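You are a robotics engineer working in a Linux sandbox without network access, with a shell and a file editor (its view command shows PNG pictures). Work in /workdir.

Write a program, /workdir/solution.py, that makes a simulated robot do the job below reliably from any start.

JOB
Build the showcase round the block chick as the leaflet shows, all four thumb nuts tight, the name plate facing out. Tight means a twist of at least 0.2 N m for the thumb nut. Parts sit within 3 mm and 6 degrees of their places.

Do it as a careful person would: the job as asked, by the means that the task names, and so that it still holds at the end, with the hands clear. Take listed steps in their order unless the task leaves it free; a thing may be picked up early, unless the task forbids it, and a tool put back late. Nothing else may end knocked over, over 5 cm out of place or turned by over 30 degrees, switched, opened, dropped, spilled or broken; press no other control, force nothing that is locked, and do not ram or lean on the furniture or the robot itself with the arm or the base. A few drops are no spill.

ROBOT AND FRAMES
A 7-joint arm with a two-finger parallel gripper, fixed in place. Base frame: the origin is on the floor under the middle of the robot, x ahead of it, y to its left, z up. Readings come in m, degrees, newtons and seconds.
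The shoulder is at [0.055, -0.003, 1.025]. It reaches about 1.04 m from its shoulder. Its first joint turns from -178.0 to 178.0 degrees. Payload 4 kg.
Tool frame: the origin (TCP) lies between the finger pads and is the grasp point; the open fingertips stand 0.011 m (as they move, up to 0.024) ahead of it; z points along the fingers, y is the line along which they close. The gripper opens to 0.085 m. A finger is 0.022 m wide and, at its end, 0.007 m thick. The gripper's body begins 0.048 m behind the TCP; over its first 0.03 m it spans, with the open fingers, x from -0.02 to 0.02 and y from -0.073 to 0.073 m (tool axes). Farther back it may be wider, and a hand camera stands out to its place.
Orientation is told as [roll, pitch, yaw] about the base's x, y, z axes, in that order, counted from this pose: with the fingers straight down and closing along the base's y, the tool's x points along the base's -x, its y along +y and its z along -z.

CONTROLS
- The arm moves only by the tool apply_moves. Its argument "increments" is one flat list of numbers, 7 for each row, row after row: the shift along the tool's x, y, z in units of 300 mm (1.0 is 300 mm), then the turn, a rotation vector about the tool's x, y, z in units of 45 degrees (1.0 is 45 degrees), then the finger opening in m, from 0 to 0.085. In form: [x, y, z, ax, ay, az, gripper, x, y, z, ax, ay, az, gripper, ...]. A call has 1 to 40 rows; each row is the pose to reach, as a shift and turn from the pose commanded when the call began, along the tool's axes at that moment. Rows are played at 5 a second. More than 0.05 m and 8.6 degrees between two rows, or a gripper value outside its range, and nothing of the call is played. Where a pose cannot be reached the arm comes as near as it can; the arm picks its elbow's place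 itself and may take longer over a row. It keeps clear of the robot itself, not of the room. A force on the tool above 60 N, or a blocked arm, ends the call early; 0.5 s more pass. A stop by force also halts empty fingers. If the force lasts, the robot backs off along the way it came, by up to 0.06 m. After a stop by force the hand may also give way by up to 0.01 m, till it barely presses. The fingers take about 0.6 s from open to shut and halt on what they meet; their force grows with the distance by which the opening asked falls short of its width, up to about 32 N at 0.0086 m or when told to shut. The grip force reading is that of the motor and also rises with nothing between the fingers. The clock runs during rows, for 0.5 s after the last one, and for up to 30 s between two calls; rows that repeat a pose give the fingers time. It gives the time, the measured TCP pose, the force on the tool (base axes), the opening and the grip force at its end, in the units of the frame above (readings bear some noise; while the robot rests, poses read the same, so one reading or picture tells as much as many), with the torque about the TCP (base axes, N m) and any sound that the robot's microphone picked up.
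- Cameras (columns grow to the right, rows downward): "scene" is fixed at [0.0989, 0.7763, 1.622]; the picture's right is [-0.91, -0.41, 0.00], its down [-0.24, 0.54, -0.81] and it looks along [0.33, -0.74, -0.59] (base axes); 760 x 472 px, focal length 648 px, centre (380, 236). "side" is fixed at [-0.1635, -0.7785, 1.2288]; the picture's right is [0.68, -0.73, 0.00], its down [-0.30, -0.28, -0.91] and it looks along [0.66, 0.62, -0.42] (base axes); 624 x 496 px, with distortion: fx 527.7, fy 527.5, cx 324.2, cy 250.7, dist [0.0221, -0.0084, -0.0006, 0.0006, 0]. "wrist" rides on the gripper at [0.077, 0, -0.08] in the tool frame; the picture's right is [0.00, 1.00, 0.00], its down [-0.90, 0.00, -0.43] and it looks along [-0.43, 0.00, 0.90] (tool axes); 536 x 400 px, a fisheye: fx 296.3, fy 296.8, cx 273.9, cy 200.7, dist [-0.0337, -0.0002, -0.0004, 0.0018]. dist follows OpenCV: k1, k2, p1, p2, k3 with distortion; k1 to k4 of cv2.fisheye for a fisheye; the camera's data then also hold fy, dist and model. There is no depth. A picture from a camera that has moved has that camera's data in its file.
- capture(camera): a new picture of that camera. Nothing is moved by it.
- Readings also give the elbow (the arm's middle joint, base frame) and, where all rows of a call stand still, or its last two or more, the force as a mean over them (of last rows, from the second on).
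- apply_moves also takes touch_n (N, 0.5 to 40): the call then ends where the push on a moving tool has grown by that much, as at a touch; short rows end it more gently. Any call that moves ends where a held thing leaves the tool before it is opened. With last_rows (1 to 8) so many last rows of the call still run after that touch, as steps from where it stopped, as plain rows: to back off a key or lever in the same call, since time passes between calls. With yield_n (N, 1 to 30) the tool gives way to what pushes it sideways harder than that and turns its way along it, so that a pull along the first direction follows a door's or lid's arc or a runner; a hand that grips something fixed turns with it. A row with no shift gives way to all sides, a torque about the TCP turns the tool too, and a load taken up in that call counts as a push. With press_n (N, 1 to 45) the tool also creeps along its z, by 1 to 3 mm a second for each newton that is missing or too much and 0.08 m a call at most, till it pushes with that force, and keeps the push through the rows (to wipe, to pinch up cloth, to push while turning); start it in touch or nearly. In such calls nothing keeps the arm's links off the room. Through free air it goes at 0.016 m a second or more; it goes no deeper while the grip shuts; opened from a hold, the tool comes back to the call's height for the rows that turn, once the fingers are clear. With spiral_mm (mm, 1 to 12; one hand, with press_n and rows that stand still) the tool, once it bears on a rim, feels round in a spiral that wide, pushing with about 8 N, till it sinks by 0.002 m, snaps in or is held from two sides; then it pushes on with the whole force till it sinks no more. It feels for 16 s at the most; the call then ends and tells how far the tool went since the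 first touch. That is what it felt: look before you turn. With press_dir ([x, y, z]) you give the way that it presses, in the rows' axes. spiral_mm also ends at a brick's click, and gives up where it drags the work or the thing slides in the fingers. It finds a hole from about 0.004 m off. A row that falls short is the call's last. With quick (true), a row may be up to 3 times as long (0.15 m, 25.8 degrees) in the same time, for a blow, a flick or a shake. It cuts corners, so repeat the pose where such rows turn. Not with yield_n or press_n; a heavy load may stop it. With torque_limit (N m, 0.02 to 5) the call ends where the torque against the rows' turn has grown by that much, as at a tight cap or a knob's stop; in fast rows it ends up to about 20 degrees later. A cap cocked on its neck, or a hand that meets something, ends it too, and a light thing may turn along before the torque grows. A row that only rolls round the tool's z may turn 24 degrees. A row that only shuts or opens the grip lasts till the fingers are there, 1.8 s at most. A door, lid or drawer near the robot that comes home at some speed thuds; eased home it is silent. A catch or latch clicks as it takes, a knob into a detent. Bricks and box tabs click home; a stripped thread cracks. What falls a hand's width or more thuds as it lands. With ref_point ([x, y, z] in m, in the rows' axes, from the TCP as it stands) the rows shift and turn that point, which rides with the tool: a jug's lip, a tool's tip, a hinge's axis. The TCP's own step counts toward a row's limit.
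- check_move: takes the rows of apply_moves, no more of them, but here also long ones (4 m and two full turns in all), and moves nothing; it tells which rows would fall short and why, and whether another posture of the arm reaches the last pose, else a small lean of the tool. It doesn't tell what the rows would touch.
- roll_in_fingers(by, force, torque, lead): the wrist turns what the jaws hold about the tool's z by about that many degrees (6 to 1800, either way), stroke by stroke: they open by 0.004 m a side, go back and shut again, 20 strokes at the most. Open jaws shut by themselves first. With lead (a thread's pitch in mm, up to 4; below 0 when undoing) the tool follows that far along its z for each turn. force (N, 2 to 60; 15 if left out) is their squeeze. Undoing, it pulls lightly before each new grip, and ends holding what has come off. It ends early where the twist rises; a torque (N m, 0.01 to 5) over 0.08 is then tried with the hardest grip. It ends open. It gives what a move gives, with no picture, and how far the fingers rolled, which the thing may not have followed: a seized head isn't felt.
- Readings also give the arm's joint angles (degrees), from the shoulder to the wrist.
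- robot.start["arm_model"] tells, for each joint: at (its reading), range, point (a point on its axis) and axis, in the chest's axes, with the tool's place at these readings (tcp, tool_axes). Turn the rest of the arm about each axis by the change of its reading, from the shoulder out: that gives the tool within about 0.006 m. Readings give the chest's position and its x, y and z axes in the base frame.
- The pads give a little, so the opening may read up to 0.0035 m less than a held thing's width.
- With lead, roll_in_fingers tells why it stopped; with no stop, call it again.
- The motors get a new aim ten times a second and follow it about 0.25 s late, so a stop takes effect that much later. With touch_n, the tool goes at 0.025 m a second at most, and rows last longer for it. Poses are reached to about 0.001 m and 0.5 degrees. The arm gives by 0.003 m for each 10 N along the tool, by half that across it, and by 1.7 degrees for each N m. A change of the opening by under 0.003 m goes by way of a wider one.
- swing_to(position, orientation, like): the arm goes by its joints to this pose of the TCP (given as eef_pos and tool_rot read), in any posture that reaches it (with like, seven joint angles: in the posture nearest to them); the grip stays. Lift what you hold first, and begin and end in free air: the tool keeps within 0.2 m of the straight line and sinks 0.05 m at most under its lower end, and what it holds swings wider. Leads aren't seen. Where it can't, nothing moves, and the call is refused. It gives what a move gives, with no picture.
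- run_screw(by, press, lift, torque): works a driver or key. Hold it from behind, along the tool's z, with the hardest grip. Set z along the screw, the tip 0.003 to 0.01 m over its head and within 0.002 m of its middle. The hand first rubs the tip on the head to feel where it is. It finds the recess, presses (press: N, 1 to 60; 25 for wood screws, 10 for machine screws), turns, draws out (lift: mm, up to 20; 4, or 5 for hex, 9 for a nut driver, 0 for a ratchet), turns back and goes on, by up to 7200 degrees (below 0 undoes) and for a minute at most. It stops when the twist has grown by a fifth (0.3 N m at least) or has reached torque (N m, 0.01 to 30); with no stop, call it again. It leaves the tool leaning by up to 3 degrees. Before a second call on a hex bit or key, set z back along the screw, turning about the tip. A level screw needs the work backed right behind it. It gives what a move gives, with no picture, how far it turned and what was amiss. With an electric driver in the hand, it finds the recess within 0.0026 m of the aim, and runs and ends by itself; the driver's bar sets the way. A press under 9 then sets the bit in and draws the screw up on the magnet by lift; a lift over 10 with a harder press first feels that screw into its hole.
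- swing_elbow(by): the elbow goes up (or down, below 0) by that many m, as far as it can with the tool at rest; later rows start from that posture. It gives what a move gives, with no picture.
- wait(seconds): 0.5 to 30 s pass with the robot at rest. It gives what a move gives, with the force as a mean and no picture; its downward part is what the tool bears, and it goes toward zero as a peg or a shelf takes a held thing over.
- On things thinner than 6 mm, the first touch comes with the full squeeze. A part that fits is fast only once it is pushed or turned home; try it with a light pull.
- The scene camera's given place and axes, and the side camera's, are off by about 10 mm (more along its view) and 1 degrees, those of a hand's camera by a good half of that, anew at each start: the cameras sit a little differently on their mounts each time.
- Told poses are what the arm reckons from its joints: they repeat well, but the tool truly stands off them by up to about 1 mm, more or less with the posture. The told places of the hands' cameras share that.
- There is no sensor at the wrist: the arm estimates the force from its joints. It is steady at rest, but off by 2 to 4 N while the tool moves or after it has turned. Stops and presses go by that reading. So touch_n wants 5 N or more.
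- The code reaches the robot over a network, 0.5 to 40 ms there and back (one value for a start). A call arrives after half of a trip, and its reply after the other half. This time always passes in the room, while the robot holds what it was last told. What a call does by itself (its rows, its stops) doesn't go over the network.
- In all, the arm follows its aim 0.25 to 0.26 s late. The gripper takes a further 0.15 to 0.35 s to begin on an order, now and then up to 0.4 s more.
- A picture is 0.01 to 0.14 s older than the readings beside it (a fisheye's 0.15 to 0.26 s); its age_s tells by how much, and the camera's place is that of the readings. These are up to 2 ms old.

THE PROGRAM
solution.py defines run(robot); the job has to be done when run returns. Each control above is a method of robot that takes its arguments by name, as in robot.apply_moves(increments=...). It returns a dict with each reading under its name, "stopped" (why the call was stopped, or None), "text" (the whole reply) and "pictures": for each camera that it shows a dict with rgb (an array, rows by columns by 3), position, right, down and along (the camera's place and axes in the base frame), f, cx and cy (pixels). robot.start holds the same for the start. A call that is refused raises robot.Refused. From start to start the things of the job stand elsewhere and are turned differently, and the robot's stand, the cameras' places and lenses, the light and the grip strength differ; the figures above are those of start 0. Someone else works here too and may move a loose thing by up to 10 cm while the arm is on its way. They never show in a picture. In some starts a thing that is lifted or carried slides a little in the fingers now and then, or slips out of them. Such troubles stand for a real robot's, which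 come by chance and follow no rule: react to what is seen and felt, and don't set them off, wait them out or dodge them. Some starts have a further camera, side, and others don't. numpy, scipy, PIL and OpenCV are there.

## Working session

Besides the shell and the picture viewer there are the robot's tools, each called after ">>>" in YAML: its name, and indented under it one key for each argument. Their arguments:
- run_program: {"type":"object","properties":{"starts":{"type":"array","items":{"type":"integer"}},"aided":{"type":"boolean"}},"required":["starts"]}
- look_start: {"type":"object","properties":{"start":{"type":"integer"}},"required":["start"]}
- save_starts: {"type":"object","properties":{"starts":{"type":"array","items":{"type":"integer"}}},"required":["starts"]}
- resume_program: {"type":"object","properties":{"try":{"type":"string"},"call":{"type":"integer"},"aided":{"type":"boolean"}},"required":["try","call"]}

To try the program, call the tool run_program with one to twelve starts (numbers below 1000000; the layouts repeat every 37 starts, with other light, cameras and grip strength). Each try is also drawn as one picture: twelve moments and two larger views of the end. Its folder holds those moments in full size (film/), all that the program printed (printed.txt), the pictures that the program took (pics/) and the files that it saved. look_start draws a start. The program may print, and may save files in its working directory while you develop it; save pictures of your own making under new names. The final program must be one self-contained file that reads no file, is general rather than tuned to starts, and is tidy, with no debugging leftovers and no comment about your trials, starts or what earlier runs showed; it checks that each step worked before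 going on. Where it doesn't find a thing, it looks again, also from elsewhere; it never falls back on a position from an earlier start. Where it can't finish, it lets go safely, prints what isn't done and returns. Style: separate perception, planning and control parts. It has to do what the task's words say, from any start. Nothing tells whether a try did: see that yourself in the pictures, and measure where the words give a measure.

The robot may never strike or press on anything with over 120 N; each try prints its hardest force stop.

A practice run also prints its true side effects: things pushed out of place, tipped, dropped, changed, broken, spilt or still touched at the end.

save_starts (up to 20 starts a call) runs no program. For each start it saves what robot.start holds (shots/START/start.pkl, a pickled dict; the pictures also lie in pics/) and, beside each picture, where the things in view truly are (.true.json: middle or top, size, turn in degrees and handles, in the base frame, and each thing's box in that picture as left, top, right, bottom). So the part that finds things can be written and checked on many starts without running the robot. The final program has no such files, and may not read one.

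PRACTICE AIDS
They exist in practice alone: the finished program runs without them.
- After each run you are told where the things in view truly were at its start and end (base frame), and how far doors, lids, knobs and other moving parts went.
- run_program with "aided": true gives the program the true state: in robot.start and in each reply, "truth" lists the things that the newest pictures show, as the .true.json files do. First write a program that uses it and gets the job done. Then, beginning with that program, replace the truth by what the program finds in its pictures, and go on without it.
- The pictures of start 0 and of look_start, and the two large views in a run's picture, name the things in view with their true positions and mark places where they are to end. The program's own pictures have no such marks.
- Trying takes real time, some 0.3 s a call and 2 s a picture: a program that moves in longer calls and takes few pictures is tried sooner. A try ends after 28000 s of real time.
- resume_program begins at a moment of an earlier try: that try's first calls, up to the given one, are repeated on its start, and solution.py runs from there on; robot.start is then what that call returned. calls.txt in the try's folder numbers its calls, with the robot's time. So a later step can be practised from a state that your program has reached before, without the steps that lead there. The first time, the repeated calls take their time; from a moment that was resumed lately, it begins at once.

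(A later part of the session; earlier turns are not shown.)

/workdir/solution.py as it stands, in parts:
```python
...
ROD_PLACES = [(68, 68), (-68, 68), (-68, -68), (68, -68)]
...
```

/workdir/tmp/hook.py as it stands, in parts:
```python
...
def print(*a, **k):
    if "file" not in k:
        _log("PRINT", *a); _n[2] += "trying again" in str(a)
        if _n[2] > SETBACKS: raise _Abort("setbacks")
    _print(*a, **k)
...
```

>>> run_program:
  starts: [224,225,226,227,228,229,230,231,232,237,247,249]
  aided: false

```text
start 224: the program ran to its end; ended at 1001 s after 433 calls; force stops 0; side effects: none; picture: runs/034_start224/film.png
truly, at the start (base frame, m): showcase base middle [0.499, -0.095, 0.816], turned 101.0 degrees; thrust bearing middle [0.405, -0.27, 0.754], turned 77.0 degrees; red turntable middle [0.387, -0.367, 0.762], turned 93.0 degrees; block chick middle [0.49, -0.25, 0.776], turned -175.0 degrees; showcase lid middle [0.535, -0.405, 0.765], turned -90.0 degrees; slotted post middle [0.37, 0.055, 0.799], turned -90.0 degrees; clear pane middle [0.385, 0.19, 0.797], turned -90.0 degrees; slotted post middle [0.44, 0.055, 0.799], turned -90.0 degrees; clear pane middle [0.445, 0.19, 0.797], turned -90.0 degrees; slotted post middle [0.51, 0.055, 0.799], turned -90.0 degrees; clear pane middle [0.505, 0.19, 0.797], turned -90.0 degrees; slotted post middle [0.58, 0.055, 0.799], turned -90.0 degrees; clear pane middle [0.565, 0.19, 0.797], turned -90.0 degrees; name plate middle [0.585, -0.265, 0.763], turned -90.0 degrees; thumb nut middle [0.387, 0.291, 0.75], turned -16.0 degrees; thumb nut middle [0.294, 0.129, 0.747], turned -14.0 degrees
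truly, at the end (base frame, m): showcase base middle [0.498, -0.095, 0.816], turned 101.0 degrees; thrust bearing middle [0.488, -0.096, 0.776], turned 117.0 degrees; red turntable middle [0.489, -0.096, 0.794], turned 134.0 degrees; block chick middle [0.485, -0.097, 0.826], turned 101.0 degrees; showcase lid middle [0.489, -0.097, 0.883], turned -79.0 degrees; slotted post middle [0.568, -0.151, 0.817], turned -79.0 degrees; clear pane middle [0.555, -0.083, 0.819], turned -80.0 degrees; slotted post middle [0.543, -0.017, 0.817], turned -79.0 degrees; clear pane middle [0.502, -0.163, 0.819], turned -169.0 degrees; slotted post middle [0.434, -0.177, 0.817], turned -79.0 degrees; clear pane middle [0.477, -0.029, 0.819], turned -169.0 degrees; slotted post middle [0.409, -0.042, 0.817], turned -79.0 degrees; clear pane middle [0.422, -0.109, 0.819], turned -79.0 degrees; name plate middle [0.584, -0.079, 0.781], turned 101.0 degrees; thumb nut middle [0.434, -0.176, 0.882], turned -17.0 degrees; thumb nut middle [0.568, -0.151, 0.882], turned -100.0 degrees
pane: it has slid in the fingers; trying again
The showcase is built.

start 225: the program ran to its end; ended at 981 s after 424 calls; force stops 0; side effects: none; picture: runs/034_start225/film.png
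truly, at the start (base frame, m): showcase base middle [0.403, 0.382, 0.816], turned -45.0 degrees; thrust bearing middle [0.377, 0.189, 0.754], turned 147.0 degrees; red turntable middle [0.534, 0.074, 0.762], turned -45.0 degrees; block chick middle [0.316, 0.273, 0.776], turned 125.0 degrees; showcase lid middle [0.629, 0.198, 0.765], turned -45.0 degrees; slotted post middle [0.187, 0.407, 0.799], turned -45.0 degrees; clear pane middle [0.103, 0.513, 0.797], turned -45.0 degrees; slotted post middle [0.237, 0.456, 0.799], turned -45.0 degrees; clear pane middle [0.145, 0.555, 0.797], turned -45.0 degrees; slotted post middle [0.286, 0.506, 0.799], turned -45.0 degrees; clear pane middle [0.187, 0.598, 0.797], turned -45.0 degrees; slotted post middle [0.336, 0.555, 0.799], turned -45.0 degrees; clear pane middle [0.23, 0.64, 0.797], turned -45.0 degrees; name plate middle [0.566, 0.332, 0.763], turned -45.0 degrees; thumb nut middle [0.112, 0.363, 0.747], turned -109.0 degrees; thumb nut middle [0.261, 0.418, 0.756], turned -17.0 degrees
truly, at the end (base frame, m): showcase base middle [0.394, 0.404, 0.816], turned -44.0 degrees; thrust bearing middle [0.401, 0.412, 0.776], turned 162.0 degrees; red turntable middle [0.401, 0.412, 0.794], turned 0.0 degrees; block chick middle [0.405, 0.415, 0.826], turned -45.0 degrees; showcase lid middle [0.402, 0.412, 0.883], turned -44.0 degrees; slotted post middle [0.4, 0.508, 0.817], turned -44.0 degrees; clear pane middle [0.449, 0.461, 0.819], turned -45.0 degrees; slotted post middle [0.498, 0.412, 0.817], turned -42.0 degrees; clear pane middle [0.353, 0.46, 0.819], turned -134.0 degrees; slotted post middle [0.305, 0.411, 0.817], turned -44.0 degrees; clear pane middle [0.45, 0.363, 0.819], turned -135.0 degrees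; slotted post middle [0.402, 0.315, 0.817], turned -45.0 degrees; clear pane middle [0.355, 0.363, 0.819], turned -44.0 degrees; name plate middle [0.333, 0.343, 0.781], turned -44.0 degrees; thumb nut middle [0.305, 0.411, 0.882], turned -161.0 degrees; thumb nut middle [0.402, 0.315, 0.882], turned 29.0 degrees
The showcase is built.

start 226: the program ran to its end; ended at 1047 s after 452 calls; force stops 0; side effects: none; picture: runs/034_start226/film.png
truly, at the start (base frame, m): showcase base middle [0.508, 0.287, 0.816], turned 140.0 degrees; thrust bearing middle [0.5, 0.059, 0.754], turned 109.0 degrees; red turntable middle [0.64, -0.032, 0.762], turned -45.0 degrees; block chick middle [0.363, 0.196, 0.776], turned -115.0 degrees; showcase lid middle [0.735, 0.092, 0.765], turned -45.0 degrees; slotted post middle [0.293, 0.301, 0.799], turned -45.0 degrees; clear pane middle [0.209, 0.407, 0.797], turned -45.0 degrees; slotted post middle [0.343, 0.35, 0.799], turned -45.0 degrees; clear pane middle [0.251, 0.449, 0.797], turned -45.0 degrees; slotted post middle [0.392, 0.4, 0.799], turned -45.0 degrees; clear pane middle [0.293, 0.491, 0.797], turned -45.0 degrees; slotted post middle [0.442, 0.449, 0.799], turned -45.0 degrees; clear pane middle [0.336, 0.534, 0.797], turned -45.0 degrees; name plate middle [0.672, 0.226, 0.763], turned -45.0 degrees; thumb nut middle [0.274, 0.204, 0.747], turned -40.0 degrees; thumb nut middle [0.198, 0.289, 0.747], turned 55.0 degrees
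truly, at the end (base frame, m): showcase base middle [0.491, 0.281, 0.816], turned 140.0 degrees; thrust bearing middle [0.485, 0.273, 0.776], turned 129.0 degrees; red turntable middle [0.485, 0.274, 0.794], turned -10.0 degrees; block chick middle [0.483, 0.271, 0.826], turned 139.0 degrees; showcase lid middle [0.485, 0.274, 0.883], turned -40.0 degrees; slotted post middle [0.581, 0.281, 0.817], turned -40.0 degrees; clear pane middle [0.529, 0.325, 0.819], turned -40.0 degrees; slotted post middle [0.478, 0.369, 0.817], turned -40.0 degrees; clear pane middle [0.538, 0.229, 0.819], turned -130.0 degrees; slotted post middle [0.493, 0.177, 0.817], turned -40.0 degrees; clear pane middle [0.434, 0.317, 0.819], turned -131.0 degrees; slotted post middle [0.389, 0.266, 0.817], turned -40.0 degrees; clear pane middle [0.441, 0.222, 0.819], turned -40.0 degrees; name plate middle [0.547, 0.347, 0.781], turned 140.0 degrees; thumb nut middle [0.581, 0.281, 0.882], turned 34.0 degrees; thumb nut middle [0.477, 0.369, 0.882], turned -24.0 degrees
The showcase is built.

start 227: the program ran to its end; ended at 1066 s after 433 calls; force stops 0; side effects: none; picture: runs/034_start227/film.png
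truly, at the start (base frame, m): showcase base middle [0.455, 0.402, 0.816], turned 135.0 degrees; thrust bearing middle [0.574, 0.31, 0.754], turned 169.0 degrees; red turntable middle [0.605, 0.074, 0.762], turned -45.0 degrees; block chick middle [0.539, 0.22, 0.776], turned 67.0 degrees; showcase lid middle [0.7, 0.198, 0.765], turned -45.0 degrees; slotted post middle [0.258, 0.407, 0.799], turned -45.0 degrees; clear pane middle [0.173, 0.513, 0.797], turned -45.0 degrees; slotted post middle [0.308, 0.456, 0.799], turned -45.0 degrees; clear pane middle [0.216, 0.555, 0.797], turned -45.0 degrees; slotted post middle [0.357, 0.506, 0.799], turned -45.0 degrees; clear pane middle [0.258, 0.598, 0.797], turned -45.0 degrees; slotted post middle [0.407, 0.555, 0.799], turned -45.0 degrees; clear pane middle [0.301, 0.64, 0.797], turned -45.0 degrees; name plate middle [0.636, 0.332, 0.763], turned -45.0 degrees; thumb nut middle [0.114, 0.51, 0.756], turned -60.0 degrees; thumb nut middle [0.206, 0.419, 0.756], turned 101.0 degrees
truly, at the end (base frame, m): showcase base middle [0.454, 0.398, 0.816], turned 135.0 degrees; thrust bearing middle [0.447, 0.391, 0.776], turned -163.0 degrees; red turntable middle [0.447, 0.391, 0.794], turned -15.0 degrees; block chick middle [0.445, 0.388, 0.826], turned 136.0 degrees; showcase lid middle [0.447, 0.39, 0.883], turned -45.0 degrees; slotted post middle [0.543, 0.391, 0.817], turned -43.0 degrees; clear pane middle [0.495, 0.44, 0.819], turned -45.0 degrees; slotted post middle [0.446, 0.488, 0.817], turned -45.0 degrees; clear pane middle [0.399, 0.438, 0.819], turned -134.0 degrees; slotted post middle [0.448, 0.294, 0.817], turned -45.0 degrees; clear pane middle [0.497, 0.343, 0.819], turned -135.0 degrees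; slotted post middle [0.35, 0.39, 0.817], turned -45.0 degrees; clear pane middle [0.399, 0.342, 0.819], turned -44.0 degrees; name plate middle [0.515, 0.459, 0.781], turned 135.0 degrees; thumb nut middle [0.447, 0.295, 0.882], turned -134.0 degrees; thumb nut middle [0.543, 0.392, 0.882], turned 38.0 degrees
The showcase is built.

start 228: the program ran to its end; ended at 1133 s after 490 calls; force stops 0; side effects: none; picture: runs/034_start228/film.png
truly, at the start (base frame, m): showcase base middle [0.58, 0.346, 0.816], turned -45.0 degrees; thrust bearing middle [0.501, 0.231, 0.754], turned 55.0 degrees; red turntable middle [0.711, 0.039, 0.762], turned -45.0 degrees; block chick middle [0.7, 0.25, 0.776], turned -37.0 degrees; showcase lid middle [0.806, 0.163, 0.765], turned -45.0 degrees; slotted post middle [0.364, 0.371, 0.799], turned -45.0 degrees; clear pane middle [0.279, 0.477, 0.797], turned -45.0 degrees; slotted post middle [0.414, 0.421, 0.799], turned -45.0 degrees; clear pane middle [0.322, 0.52, 0.797], turned -45.0 degrees; slotted post middle [0.463, 0.47, 0.799], turned -45.0 degrees; clear pane middle [0.364, 0.562, 0.797], turned -45.0 degrees; slotted post middle [0.513, 0.52, 0.799], turned -45.0 degrees; clear pane middle [0.407, 0.605, 0.797], turned -45.0 degrees; name plate middle [0.742, 0.297, 0.763], turned -45.0 degrees; thumb nut middle [0.618, 0.17, 0.756], turned -148.0 degrees; thumb nut middle [0.206, 0.42, 0.747], turned -110.0 degrees
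truly, at the end (base frame, m): showcase base middle [0.547, 0.338, 0.816], turned -42.0 degrees; thrust bearing middle [0.555, 0.345, 0.776], turned 59.0 degrees; red turntable middle [0.555, 0.345, 0.794], turned -12.0 degrees; block chick middle [0.558, 0.348, 0.826], turned -42.0 degrees; showcase lid middle [0.555, 0.345, 0.883], turned -43.0 degrees; slotted post middle [0.651, 0.349, 0.817], turned -43.0 degrees; clear pane middle [0.601, 0.395, 0.819], turned -42.0 degrees; slotted post middle [0.55, 0.441, 0.817], turned -42.0 degrees; clear pane middle [0.605, 0.3, 0.819], turned -132.0 degrees; slotted post middle [0.558, 0.249, 0.817], turned -43.0 degrees; clear pane middle [0.505, 0.391, 0.819], turned -132.0 degrees; slotted post middle [0.458, 0.341, 0.817], turned -42.0 degrees; clear pane middle [0.509, 0.295, 0.819], turned -43.0 degrees; name plate middle [0.49, 0.274, 0.781], turned -43.0 degrees; thumb nut middle [0.458, 0.341, 0.882], turned -62.0 degrees; thumb nut middle [0.65, 0.349, 0.882], turned -16.0 degrees
chick: it slipped out of the fingers; trying again
nut: it slipped out of the fingers; trying again
The showcase is built.

start 229: the program ran to its end; ended at 1040 s after 441 calls; force stops 0; side effects: none; picture: runs/034_start229/film.png
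truly, at the start (base frame, m): showcase base middle [0.509, 0.346, 0.816], turned -45.0 degrees; thrust bearing middle [0.634, 0.255, 0.754], turned 85.0 degrees; red turntable middle [0.653, 0.008, 0.762], turned -67.0 degrees; block chick middle [0.58, 0.198, 0.776], turned -31.0 degrees; showcase lid middle [0.735, 0.163, 0.765], turned -45.0 degrees; slotted post middle [0.293, 0.371, 0.799], turned -45.0 degrees; clear pane middle [0.209, 0.477, 0.797], turned -45.0 degrees; slotted post middle [0.343, 0.421, 0.799], turned -45.0 degrees; clear pane middle [0.251, 0.52, 0.797], turned -45.0 degrees; slotted post middle [0.392, 0.47, 0.799], turned -45.0 degrees; clear pane middle [0.293, 0.562, 0.797], turned -45.0 degrees; slotted post middle [0.442, 0.52, 0.799], turned -45.0 degrees; clear pane middle [0.336, 0.605, 0.797], turned -45.0 degrees; name plate middle [0.672, 0.297, 0.763], turned -45.0 degrees; thumb nut middle [0.332, 0.345, 0.756], turned 148.0 degrees; thumb nut middle [0.308, 0.248, 0.747], turned -124.0 degrees
truly, at the end (base frame, m): showcase base middle [0.5, 0.357, 0.816], turned -45.0 degrees; thrust bearing middle [0.507, 0.365, 0.776], turned 101.0 degrees; red turntable middle [0.507, 0.364, 0.794], turned -22.0 degrees; block chick middle [0.511, 0.367, 0.826], turned -45.0 degrees; showcase lid middle [0.508, 0.364, 0.883], turned -45.0 degrees; slotted post middle [0.604, 0.365, 0.817], turned -45.0 degrees; clear pane middle [0.555, 0.414, 0.819], turned -44.0 degrees; slotted post middle [0.507, 0.461, 0.817], turned -44.0 degrees; clear pane middle [0.557, 0.317, 0.819], turned -134.0 degrees; slotted post middle [0.508, 0.268, 0.817], turned -45.0 degrees; clear pane middle [0.46, 0.413, 0.819], turned -135.0 degrees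; slotted post middle [0.411, 0.364, 0.817], turned -45.0 degrees; clear pane middle [0.459, 0.317, 0.819], turned -45.0 degrees; name plate middle [0.44, 0.295, 0.781], turned -45.0 degrees; thumb nut middle [0.508, 0.268, 0.882], turned 152.0 degrees; thumb nut middle [0.603, 0.365, 0.882], turned -46.0 degrees
The showcase is built.

start 230: the program ran to its end; ended at 1104 s after 480 calls; force stops 0; side effects: none; picture: runs/034_start230/film.png
truly, at the start (base frame, m): showcase base middle [0.474, 0.382, 0.816], turned -45.0 degrees; thrust bearing middle [0.556, 0.17, 0.754], turned -59.0 degrees; red turntable middle [0.605, 0.074, 0.762], turned -45.0 degrees; block chick middle [0.347, 0.269, 0.776], turned -143.0 degrees; showcase lid middle [0.7, 0.198, 0.765], turned -45.0 degrees; slotted post middle [0.258, 0.407, 0.799], turned -45.0 degrees; clear pane middle [0.173, 0.513, 0.797], turned -45.0 degrees; slotted post middle [0.308, 0.456, 0.799], turned -45.0 degrees; clear pane middle [0.216, 0.555, 0.797], turned -45.0 degrees; slotted post middle [0.357, 0.506, 0.799], turned -45.0 degrees; clear pane middle [0.258, 0.598, 0.797], turned -45.0 degrees; slotted post middle [0.407, 0.555, 0.799], turned -45.0 degrees; clear pane middle [0.301, 0.64, 0.797], turned -45.0 degrees; name plate middle [0.636, 0.332, 0.763], turned -45.0 degrees; thumb nut middle [0.522, 0.532, 0.75], turned -24.0 degrees; thumb nut middle [0.102, 0.444, 0.747], turned 15.0 degrees
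truly, at the end (base frame, m): showcase base middle [0.46, 0.391, 0.816], turned -45.0 degrees; thrust bearing middle [0.468, 0.397, 0.776], turned -15.0 degrees; red turntable middle [0.468, 0.398, 0.794], turned -15.0 degrees; block chick middle [0.471, 0.401, 0.826], turned -45.0 degrees; showcase lid middle [0.468, 0.398, 0.883], turned -45.0 degrees; slotted post middle [0.564, 0.398, 0.817], turned -45.0 degrees; clear pane middle [0.516, 0.446, 0.819], turned -45.0 degrees; slotted post middle [0.468, 0.494, 0.817], turned -45.0 degrees; clear pane middle [0.516, 0.35, 0.819], turned -135.0 degrees; slotted post middle [0.468, 0.301, 0.817], turned -45.0 degrees; clear pane middle [0.42, 0.446, 0.819], turned -136.0 degrees; slotted post middle [0.371, 0.398, 0.817], turned -45.0 degrees; clear pane middle [0.42, 0.35, 0.819], turned -45.0 degrees; name plate middle [0.4, 0.33, 0.781], turned -45.0 degrees; thumb nut middle [0.371, 0.398, 0.882], turned 27.0 degrees; thumb nut middle [0.467, 0.301, 0.882], turned -46.0 degrees
nut: the fingers didn't shut on it; trying again
nut: it slipped out of the fingers; trying again
The showcase is built.

start 231: the program ran to its end; ended at 1095 s after 500 calls; force stops 0; side effects: none; picture: runs/034_start231/film.png
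truly, at the start (base frame, m): showcase base middle [0.544, 0.382, 0.816], turned -45.0 degrees; thrust bearing middle [0.416, 0.32, 0.754], turned 38.0 degrees; red turntable middle [0.675, 0.074, 0.762], turned -45.0 degrees; block chick middle [0.655, 0.29, 0.776], turned 3.0 degrees; showcase lid middle [0.771, 0.198, 0.765], turned -45.0 degrees; slotted post middle [0.329, 0.407, 0.799], turned -45.0 degrees; clear pane middle [0.244, 0.513, 0.797], turned -45.0 degrees; slotted post middle [0.378, 0.456, 0.799], turned -45.0 degrees; clear pane middle [0.286, 0.555, 0.797], turned -45.0 degrees; slotted post middle [0.428, 0.506, 0.799], turned -45.0 degrees; clear pane middle [0.329, 0.598, 0.797], turned -45.0 degrees; slotted post middle [0.477, 0.555, 0.799], turned -45.0 degrees; clear pane middle [0.371, 0.64, 0.797], turned -45.0 degrees; name plate middle [0.707, 0.332, 0.763], turned -45.0 degrees; thumb nut middle [0.511, 0.123, 0.747], turned -123.0 degrees; thumb nut middle [0.168, 0.462, 0.747], turned -162.0 degrees
truly, at the end (base frame, m): showcase base middle [0.515, 0.369, 0.816], turned -45.0 degrees; thrust bearing middle [0.523, 0.376, 0.776], turned 37.0 degrees; red turntable middle [0.522, 0.376, 0.794], turned -14.0 degrees; block chick middle [0.525, 0.378, 0.826], turned -47.0 degrees; showcase lid middle [0.524, 0.376, 0.883], turned -45.0 degrees; slotted post middle [0.619, 0.375, 0.817], turned -45.0 degrees; clear pane middle [0.572, 0.424, 0.819], turned -46.0 degrees; slotted post middle [0.524, 0.473, 0.817], turned -45.0 degrees; clear pane middle [0.571, 0.328, 0.819], turned -135.0 degrees; slotted post middle [0.522, 0.28, 0.817], turned -46.0 degrees; clear pane middle [0.476, 0.425, 0.819], turned -136.0 degrees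; slotted post middle [0.426, 0.376, 0.817], turned -45.0 degrees; clear pane middle [0.475, 0.329, 0.819], turned -45.0 degrees; name plate middle [0.454, 0.308, 0.781], turned -45.0 degrees; thumb nut middle [0.523, 0.472, 0.882], turned -15.0 degrees; thumb nut middle [0.522, 0.28, 0.882], turned 113.0 degrees
lid: it doesn't lie as it did; trying again
The showcase is built.

start 232: the program ran to its end; ended at 1159 s after 537 calls; force stops 0; side effects: none; picture: runs/034_start232/film.png
truly, at the start (base frame, m): showcase base middle [0.505, -0.015, 0.816], turned -90.0 degrees; thrust bearing middle [0.294, -0.194, 0.745], turned -55.0 degrees; red turntable middle [0.38, -0.325, 0.762], turned -90.0 degrees; block chick middle [0.503, -0.179, 0.776], turned 16.0 degrees; showcase lid middle [0.535, -0.305, 0.765], turned -90.0 degrees; slotted post middle [0.37, 0.155, 0.799], turned -90.0 degrees; clear pane middle [0.385, 0.29, 0.797], turned -90.0 degrees; slotted post middle [0.44, 0.155, 0.799], turned -90.0 degrees; clear pane middle [0.445, 0.29, 0.797], turned -90.0 degrees; slotted post middle [0.51, 0.155, 0.799], turned -90.0 degrees; clear pane middle [0.505, 0.29, 0.797], turned -90.0 degrees; slotted post middle [0.58, 0.155, 0.799], turned -90.0 degrees; clear pane middle [0.565, 0.29, 0.797], turned -90.0 degrees; name plate middle [0.585, -0.165, 0.763], turned -90.0 degrees; thumb nut middle [0.333, 0.063, 0.756], turned 123.0 degrees; thumb nut middle [0.403, -0.151, 0.756], turned 1.0 degrees
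truly, at the end (base frame, m): showcase base middle [0.514, 0.009, 0.816], turned -89.0 degrees; thrust bearing middle [0.524, 0.009, 0.776], turned 6.0 degrees; red turntable middle [0.524, 0.009, 0.794], turned -44.0 degrees; block chick middle [0.529, 0.009, 0.826], turned -90.0 degrees; showcase lid middle [0.524, 0.009, 0.883], turned -89.0 degrees; slotted post middle [0.593, -0.058, 0.817], turned -90.0 degrees; clear pane middle [0.593, 0.011, 0.819], turned -89.0 degrees; slotted post middle [0.591, 0.079, 0.817], turned -89.0 degrees; clear pane middle [0.525, -0.058, 0.819], turned -179.0 degrees; slotted post middle [0.457, -0.06, 0.817], turned -89.0 degrees; clear pane middle [0.523, 0.078, 0.819], turned -179.0 degrees; slotted post middle [0.454, 0.077, 0.817], turned -88.0 degrees; clear pane middle [0.456, 0.009, 0.819], turned -89.0 degrees; name plate middle [0.428, 0.007, 0.781], turned -89.0 degrees; thumb nut middle [0.593, -0.058, 0.882], turned -104.0 degrees; thumb nut middle [0.457, -0.06, 0.882], turned 7.0 degrees
lid: it slipped out of the fingers; trying again
nut: it slipped out of the fingers; trying again
nut: it slipped out of the fingers; trying again
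The showcase is built.

start 237: the program ran to its end; ended at 1263 s after 552 calls; force stops 0; side effects: none; picture: runs/034_start237/film.png
truly, at the start (base frame, m): showcase base middle [0.58, 0.276, 0.816], turned -45.0 degrees; thrust bearing middle [0.554, 0.088, 0.754], turned -19.0 degrees; red turntable middle [0.724, -0.054, 0.762], turned 138.0 degrees; block chick middle [0.416, 0.144, 0.771], turned -77.0 degrees; showcase lid middle [0.806, 0.092, 0.765], turned -45.0 degrees; slotted post middle [0.364, 0.301, 0.799], turned -45.0 degrees; clear pane middle [0.279, 0.407, 0.797], turned -45.0 degrees; slotted post middle [0.414, 0.35, 0.799], turned -45.0 degrees; clear pane middle [0.322, 0.449, 0.797], turned -45.0 degrees; slotted post middle [0.463, 0.4, 0.799], turned -45.0 degrees; clear pane middle [0.364, 0.491, 0.797], turned -45.0 degrees; slotted post middle [0.513, 0.449, 0.799], turned -45.0 degrees; clear pane middle [0.407, 0.534, 0.797], turned -45.0 degrees; name plate middle [0.742, 0.226, 0.763], turned -45.0 degrees; thumb nut middle [0.545, 0.422, 0.756], turned 162.0 degrees; thumb nut middle [0.365, 0.201, 0.747], turned -106.0 degrees
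truly, at the end (base frame, m): showcase base middle [0.556, 0.275, 0.816], turned -43.0 degrees; thrust bearing middle [0.562, 0.282, 0.776], turned 26.0 degrees; red turntable middle [0.563, 0.282, 0.794], turned 170.0 degrees; block chick middle [0.566, 0.286, 0.826], turned -43.0 degrees; showcase lid middle [0.564, 0.283, 0.883], turned -43.0 degrees; slotted post middle [0.659, 0.286, 0.817], turned -43.0 degrees; clear pane middle [0.609, 0.332, 0.819], turned -43.0 degrees; slotted post middle [0.56, 0.379, 0.817], turned -43.0 degrees; clear pane middle [0.613, 0.237, 0.819], turned -133.0 degrees; slotted post middle [0.566, 0.187, 0.817], turned -42.0 degrees; clear pane middle [0.513, 0.33, 0.819], turned -133.0 degrees; slotted post middle [0.466, 0.28, 0.817], turned -43.0 degrees; clear pane middle [0.515, 0.234, 0.819], turned -43.0 degrees; name plate middle [0.497, 0.212, 0.781], turned -43.0 degrees; thumb nut middle [0.467, 0.279, 0.882], turned -146.0 degrees; thumb nut middle [0.659, 0.286, 0.882], turned -28.0 degrees
nut: it doesn't lie as it did; trying again
nut: it slipped out of the fingers; trying again
chick: it slipped out of the fingers; trying again
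post: it has slid in the fingers; trying again
pane: it has slid in the fingers; trying again
pane: it slipped out of the fingers; trying again
The showcase is built.

start 247: the program ran to its end; ended at 1113 s after 478 calls; force stops 0; side effects: none; picture: runs/034_start247/film.png
truly, at the start (base frame, m): showcase base middle [0.58, 0.346, 0.816], turned -45.0 degrees; thrust bearing middle [0.579, 0.129, 0.754], turned 39.0 degrees; red turntable middle [0.711, 0.039, 0.762], turned -45.0 degrees; block chick middle [0.69, 0.223, 0.776], turned 47.0 degrees; showcase lid middle [0.806, 0.163, 0.765], turned -45.0 degrees; slotted post middle [0.364, 0.371, 0.799], turned -45.0 degrees; clear pane middle [0.279, 0.477, 0.797], turned -45.0 degrees; slotted post middle [0.414, 0.421, 0.799], turned -45.0 degrees; clear pane middle [0.322, 0.52, 0.797], turned -45.0 degrees; slotted post middle [0.463, 0.47, 0.799], turned -45.0 degrees; clear pane middle [0.364, 0.562, 0.797], turned -45.0 degrees; slotted post middle [0.513, 0.52, 0.799], turned -45.0 degrees; clear pane middle [0.407, 0.605, 0.797], turned -45.0 degrees; name plate middle [0.742, 0.297, 0.763], turned -45.0 degrees; thumb nut middle [0.483, 0.161, 0.75], turned -109.0 degrees; thumb nut middle [0.214, 0.473, 0.756], turned 150.0 degrees
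truly, at the end (base frame, m): showcase base middle [0.548, 0.338, 0.816], turned -44.0 degrees; thrust bearing middle [0.555, 0.346, 0.776], turned 56.0 degrees; red turntable middle [0.555, 0.346, 0.794], turned -14.0 degrees; block chick middle [0.559, 0.349, 0.826], turned -43.0 degrees; showcase lid middle [0.555, 0.347, 0.883], turned -44.0 degrees; slotted post middle [0.652, 0.348, 0.817], turned -46.0 degrees; clear pane middle [0.602, 0.396, 0.819], turned -44.0 degrees; slotted post middle [0.552, 0.443, 0.817], turned -42.0 degrees; clear pane middle [0.604, 0.299, 0.819], turned -134.0 degrees; slotted post middle [0.557, 0.25, 0.817], turned -45.0 degrees; clear pane middle [0.506, 0.394, 0.819], turned -134.0 degrees; slotted post middle [0.458, 0.344, 0.817], turned -44.0 degrees; clear pane middle [0.508, 0.298, 0.819], turned -44.0 degrees; name plate middle [0.489, 0.276, 0.781], turned -43.0 degrees; thumb nut middle [0.552, 0.442, 0.882], turned 162.0 degrees; thumb nut middle [0.557, 0.25, 0.882], turned 63.0 degrees
The showcase is built.

start 249: the program ran to its end; ended at 1181 s after 512 calls; force stops 0; side effects: none; picture: runs/034_start249/film.png
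truly, at the start (base frame, m): showcase base middle [0.58, 0.276, 0.816], turned -45.0 degrees; thrust bearing middle [0.52, 0.03, 0.745], turned 133.0 degrees; red turntable middle [0.711, -0.032, 0.762], turned -45.0 degrees; block chick middle [0.709, 0.199, 0.776], turned -59.0 degrees; showcase lid middle [0.806, 0.092, 0.765], turned -45.0 degrees; slotted post middle [0.364, 0.301, 0.799], turned -45.0 degrees; clear pane middle [0.279, 0.407, 0.797], turned -45.0 degrees; slotted post middle [0.414, 0.35, 0.799], turned -45.0 degrees; clear pane middle [0.322, 0.449, 0.797], turned -45.0 degrees; slotted post middle [0.463, 0.4, 0.799], turned -45.0 degrees; clear pane middle [0.364, 0.491, 0.797], turned -45.0 degrees; slotted post middle [0.513, 0.449, 0.799], turned -45.0 degrees; clear pane middle [0.407, 0.534, 0.797], turned -45.0 degrees; name plate middle [0.742, 0.226, 0.763], turned -45.0 degrees; thumb nut middle [0.451, 0.096, 0.747], turned -113.0 degrees; thumb nut middle [0.617, 0.057, 0.756], turned 87.0 degrees
truly, at the end (base frame, m): showcase base middle [0.558, 0.279, 0.816], turned -44.0 degrees; thrust bearing middle [0.566, 0.286, 0.776], turned -165.0 degrees; red turntable middle [0.566, 0.287, 0.794], turned -14.0 degrees; block chick middle [0.569, 0.289, 0.826], turned -43.0 degrees; showcase lid middle [0.566, 0.287, 0.883], turned -43.0 degrees; slotted post middle [0.662, 0.289, 0.817], turned -43.0 degrees; clear pane middle [0.613, 0.336, 0.819], turned -44.0 degrees; slotted post middle [0.563, 0.383, 0.817], turned -44.0 degrees; clear pane middle [0.615, 0.24, 0.819], turned -134.0 degrees; slotted post middle [0.567, 0.19, 0.817], turned -44.0 degrees; clear pane middle [0.516, 0.334, 0.819], turned -134.0 degrees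; slotted post middle [0.469, 0.284, 0.817], turned -43.0 degrees; clear pane middle [0.519, 0.238, 0.819], turned -44.0 degrees; name plate middle [0.498, 0.217, 0.781], turned -43.0 degrees; thumb nut middle [0.562, 0.383, 0.882], turned -23.0 degrees; thumb nut middle [0.469, 0.284, 0.882], turned 146.0 degrees
bearing: it slipped out of the fingers; trying again
chick: it slipped out of the fingers; trying again
post: it slipped out of the fingers; trying again
The showcase is built.
```

```bash
cd /workdir; ls runs/034_start232 runs/034_start232/film; python -c "
from PIL import Image
import glob
for s in (232,):
    print(Image.open(f'runs/034_start{s}/film.png').size)
    for f in sorted(glob.glob(f'runs/034_start{s}/film/*'))[-3:]: print(f,Image.open(f).size)
"; tail -8 runs/034_start232/calls.txt | cut -c1-200; ls runs/034_start232/pics | tail -4
```

```text
runs/034_start232:
calls.txt
film
film.png
pics
printed.txt
solution.py

runs/034_start232/film:
00_0s.png
01_66s.png
02_92s.png
03_139s.png
04_203s.png
05_259s.png
06_368s.png
07_468s.png
08_649s.png
09_895s.png
10_997s.png
11_1159s.png
(1280, 1000)
runs/034_start232/film/09_895s.png (640, 400)
runs/034_start232/film/10_997s.png (640, 400)
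runs/034_start232/film/11_1159s.png (640, 400)
530 1147.1 s apply_moves
531 1148.9 s apply_moves
532 1150.1 s apply_moves
533 1154.4 s apply_moves
534 1155.5 s apply_moves
535 1156.8 s apply_moves
536 1156.8 s capture
537 1159.4 s apply_moves
581_wrist.json
581_wrist.png
588_wrist.json
588_wrist.png
```

View /workdir/runs/034_start232/film.png

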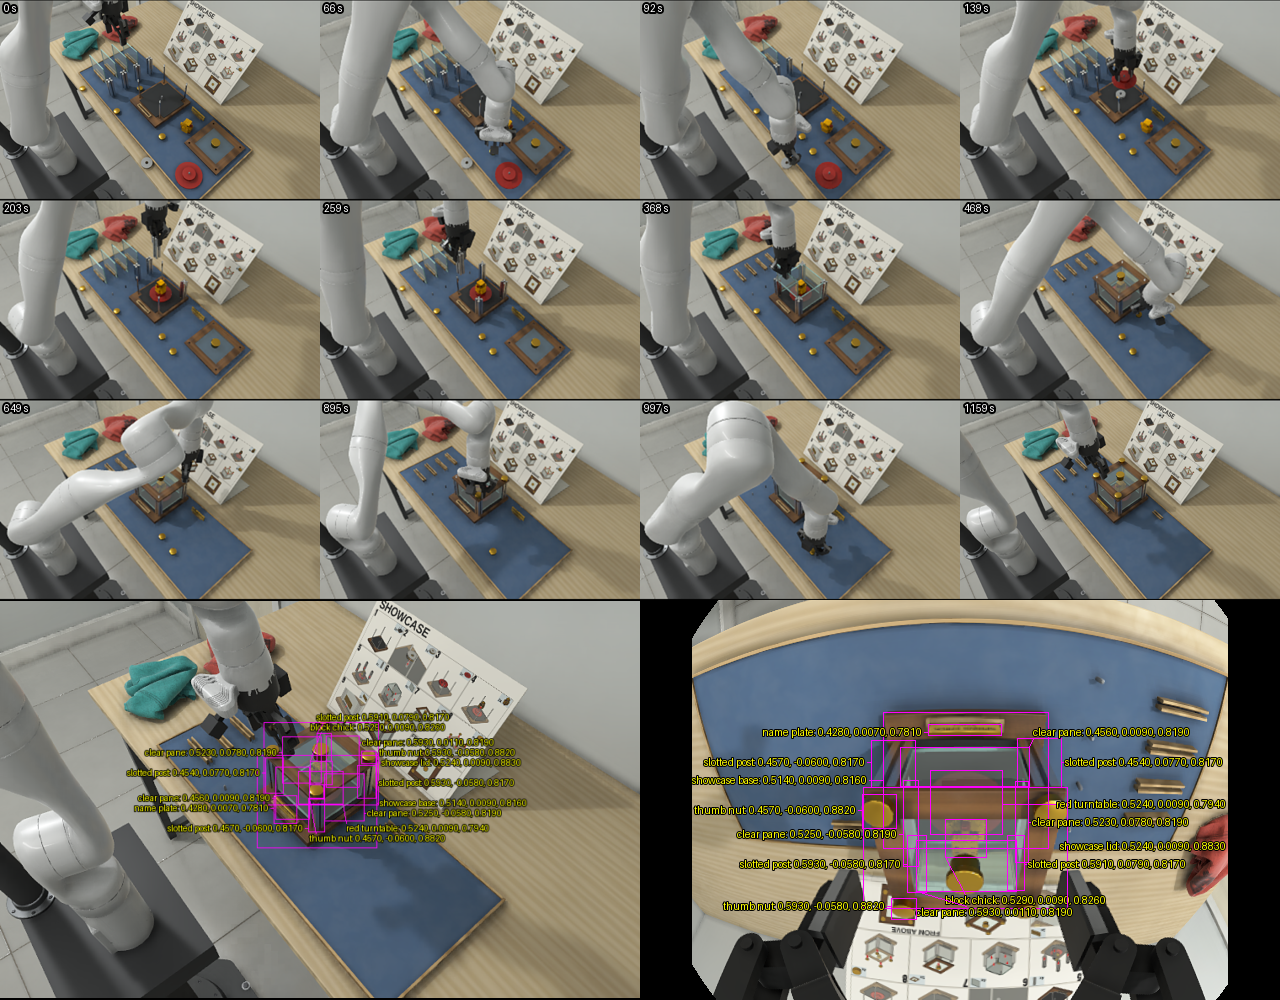

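```bash
cd /workdir; python - <<'E'
import glob,cv2,numpy as np
S=[224,225,226,227,228,229,230,231,232,237,247,249]
A=[]
for s in S:
    a=cv2.imread(sorted(glob.glob(f'runs/034_start{s}/film/*'))[-1])
    w=cv2.imread(sorted(glob.glob(f'runs/034_start{s}/pics/*_wrist.png'),key=lambda f:int(f.split('/')[-1].split('_')[0]))[-1])
    a=cv2.resize(a[50:320,160:480],(356,300)); w=cv2.resize(w[0:340,100:440],(300,300))
    t=np.hstack([a,w]); cv2.putText(t,str(s),(5,22),0,.8,(255,0,255),2); A.append(t)
cv2.imwrite('tmp/m.png',np.vstack([np.hstack(A[i:i+3]) for i in range(0,12,3)]))
# end poses as told after the run: base x y yaw | lid | chick | plate | nuts | posts | panes | bearing | turntable
E={224:((498,-95,101),(489,-97,-79),(485,-97,101),(584,-79,101),[(434,-176),(568,-151)],[(568,-151,-79),(543,-17,-79),(434,-177,-79),(409,-42,-79)],[(555,-83,-80),(502,-163,-169),(477,-29,-169),(422,-109,-79)]),
225:((394,404,-44),(402,412,-44),(405,415,-45),(333,343,-44),[(305,411),(402,315)],[(400,508,-44),(498,412,-42),(305,411,-44),(402,315,-45)],[(449,461,-45),(353,460,-134),(450,363,-135),(355,363,-44)]),
226:((491,281,140),(485,274,-40),(483,271,139),(547,347,140),[(581,281),(477,369)],[(581,281,-40),(478,369,-40),(493,177,-40),(389,266,-40)],[(529,325,-40),(538,229,-130),(434,317,-131),(441,222,-40)]),
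227:((454,398,135),(447,390,-45),(445,388,136),(515,459,135),[(447,295),(543,392)],[(543,391,-43),(446,488,-45),(448,294,-45),(350,390,-45)],[(495,440,-45),(399,438,-134),(497,343,-135),(399,342,-44)]),
228:((547,338,-42),(555,345,-43),(558,348,-42),(490,274,-43),[(458,341),(650,349)],[(651,349,-43),(550,441,-42),(558,249,-43),(458,341,-42)],[(601,395,-42),(605,300,-132),(505,391,-132),(509,295,-43)]),
229:((500,357,-45),(508,364,-45),(511,367,-45),(440,295,-45),[(508,268),(603,365)],[(604,365,-45),(507,461,-44),(508,268,-45),(411,364,-45)],[(555,414,-44),(557,317,-134),(460,413,-135),(459,317,-45)]),
230:((460,391,-45),(468,398,-45),(471,401,-45),(400,330,-45),[(371,398),(467,301)],[(564,398,-45),(468,494,-45),(468,301,-45),(371,398,-45)],[(516,446,-45),(516,350,-135),(420,446,-136),(420,350,-45)]),
231:((515,369,-45),(524,376,-45),(525,378,-47),(454,308,-45),[(523,472),(522,280)],[(619,375,-45),(524,473,-45),(522,280,-46),(426,376,-45)],[(572,424,-46),(571,328,-135),(476,425,-136),(475,329,-45)]),
232:((514,9,-89),(524,9,-89),(529,9,-90),(428,7,-89),[(593,-58),(457,-60)],[(593,-58,-90),(591,79,-89),(457,-60,-89),(454,77,-88)],[(593,11,-89),(525,-58,-179),(523,78,-179),(456,9,-89)]),
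237:((556,275,-43),(564,283,-43),(566,286,-43),(497,212,-43),[(467,279),(659,286)],[(659,286,-43),(560,379,-43),(566,187,-42),(466,280,-43)],[(609,332,-43),(613,237,-133),(513,330,-133),(515,234,-43)]),
247:((548,338,-44),(555,347,-44),(559,349,-43),(489,276,-43),[(552,442),(557,250)],[(652,348,-46),(552,443,-42),(557,250,-45),(458,344,-44)],[(602,396,-44),(604,299,-134),(506,394,-134),(508,298,-44)]),
249:((558,279,-44),(566,287,-43),(569,289,-43),(498,217,-43),[(562,383),(469,284)],[(662,289,-43),(563,383,-44),(567,190,-44),(469,284,-43)],[(613,336,-44),(615,240,-134),(516,334,-134),(519,238,-44)])}
import solution as P
rod=abs(P.ROD_PLACES[0][0])
for s,(b,l,c,p,n,po,pa) in E.items():
    t=np.radians(b[2]); R=np.array([[np.cos(t),np.sin(t)],[-np.sin(t),np.cos(t)]])
    loc=lambda q:R@(np.array(q[:2])-b[:2])+(0,-10)
    ang=lambda q,m:abs((q[2]-b[2]+m/2)%m-m/2)
    d=[np.hypot(*loc(l)),np.hypot(*(loc(c)-(0,4))),np.hypot(*(loc(p)-(0,P.SLOT_Y)))]+[np.hypot(*(abs(loc(q))-rod)) for q in n+po]+[np.hypot(*(np.sort(abs(loc(q)))-(0,rod))) for q in pa]
    print(s,'worst mm %.1f'%max(d),'worst deg',max([ang(l,90),ang(c,360),ang(p,360)]+[ang(q,90) for q in po+pa]))
E
cmp solution.py runs/034_start232/solution.py && echo same; grep -n "#" solution.py | grep -v "=====\|-----" | cut -c1-150
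```

```text
224 worst mm 2.1 worst deg 1.0
225 worst mm 1.8 worst deg 2.0
226 worst mm 1.8 worst deg 1.0
227 worst mm 2.0 worst deg 2.0
228 worst mm 2.0 worst deg 1.0
229 worst mm 2.1 worst deg 1.0
230 worst mm 1.3 worst deg 1.0
231 worst mm 2.2 worst deg 2.0
232 worst mm 1.3 worst deg 1.0
237 worst mm 2.0 worst deg 1.0
247 worst mm 2.1 worst deg 2.0
249 worst mm 1.5 worst deg 1.0
same
98:# Figures are in mm. A part's frame has its origin in the middle of its underside; its front is -y.
99:# A solid is a row (x0, x1, y0, y1, z0, z1, round). An edge sample is a row of its point, the normals
100:# of its two faces, the colour mix that falls across it, and whether it also shows from above as a crease.
102:BRIGHT = np.array([0.33, 0.33, 0.33, 0.0])  # weights of red, green, blue and yellowness
359:NUT_ON_EDGE = Shape(  # its top faces +x
372:PLATE_UPSIDE_DOWN = Shape(  # its lettering faces +x
375:PLATE_LYING = Shape(  # its top faces +x
379:FACE_UP = pose((-14 * MM, 0, 2 * MM)) @ about("y", 90) @ about("z", -90)  # the plate's own frame, as it lies
417:LEGIBLE = 0.12  # the least darkness of print
418:GLARE = 0.6  # how many pixels an overexposed face spreads beyond its edge
420:# Expected errors of a pose: its shift along (m) and its turn about (degrees) the three axes.
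428:# The same for a held part, along the tool's axes.
440:        self.home = place  # where it last stood
441:        self.pinches = []  # the tool poses that were tried on it after a fall
952:                turns = (180,)  # till it is read, it is taken to face the tray's front
989:        if shape is BASE:  # a corner of it may rest on the tray's rim
1205:NEAREST, FARTHEST = 0.255, 0.729  # the wrist's distance from the shoulder
1209:LEAFLET_FOOT, LEAFLET_SLOPE = 0.185, 60  # the space behind the tray in which the leaflet may stand
1212:STEEPEST = 76  # the most that the hand tilts
1214:# Each square millimetre of a finger's pad, from its tip.
1324:# What is to be tipped over: the height of its middle before and after that, and of the fingertips (mm).
1404:                cost += 2 * ramp(pointing(tool)[2], -0.2, 0.1)  # the wrist may flip where it is straight
1660:SWING_HEIGHT = 0.13  # over the usual height of travel, as the hand strays in a swing
1681:        self.in_hand = self.taken_as = np.eye(4)  # the part's pose in the tool frame, now and when it was taken
1828:# Where the camera looks in the tray's frame (m), the hand's heading against the tray, and its lean.
1832:# Where a part that stands on the rim of its seat is tried next (mm).
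1838:FULL_TURN = 2300  # enough to bring a nut down on the lid
1840:JAMMED, FIRM_TWIST, TIGHT = 0.9, 0.4, 0.22  # N m
2054:        if part.shape is CHICK:  # which way it faces shows best when it stands free
2103:            back = 0.03 + 2 * MM * tilt_of(tool @ DOWN) * (part.shape is LID)  # the lid hides more as the hand leans
2177:                self.turn_nut(part, -20, 0)  # frees a thread that has caught
2332:    except Exception as trouble:  # whatever stops the job, the hand has to let go safely
```

View /workdir/tmp/m.png

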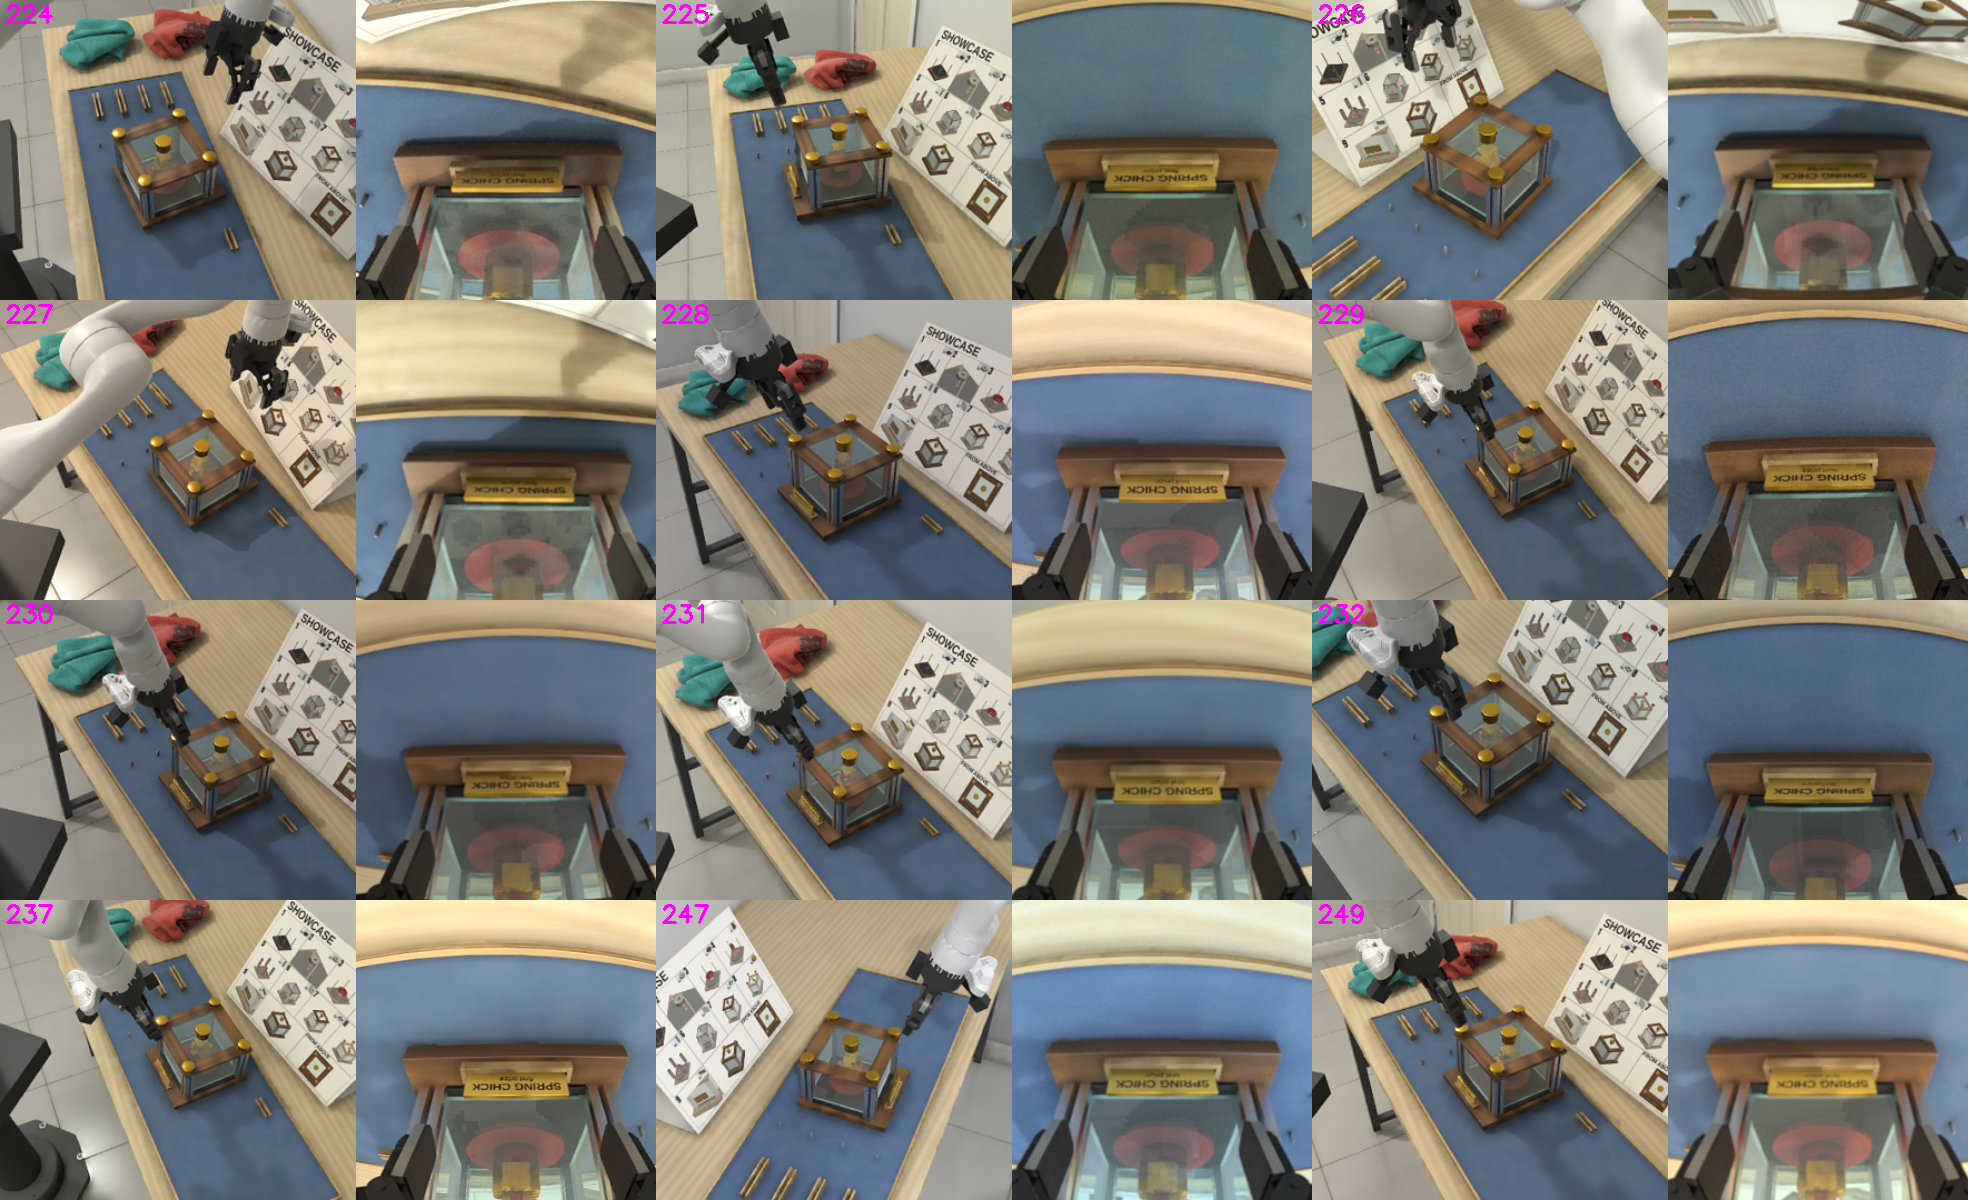

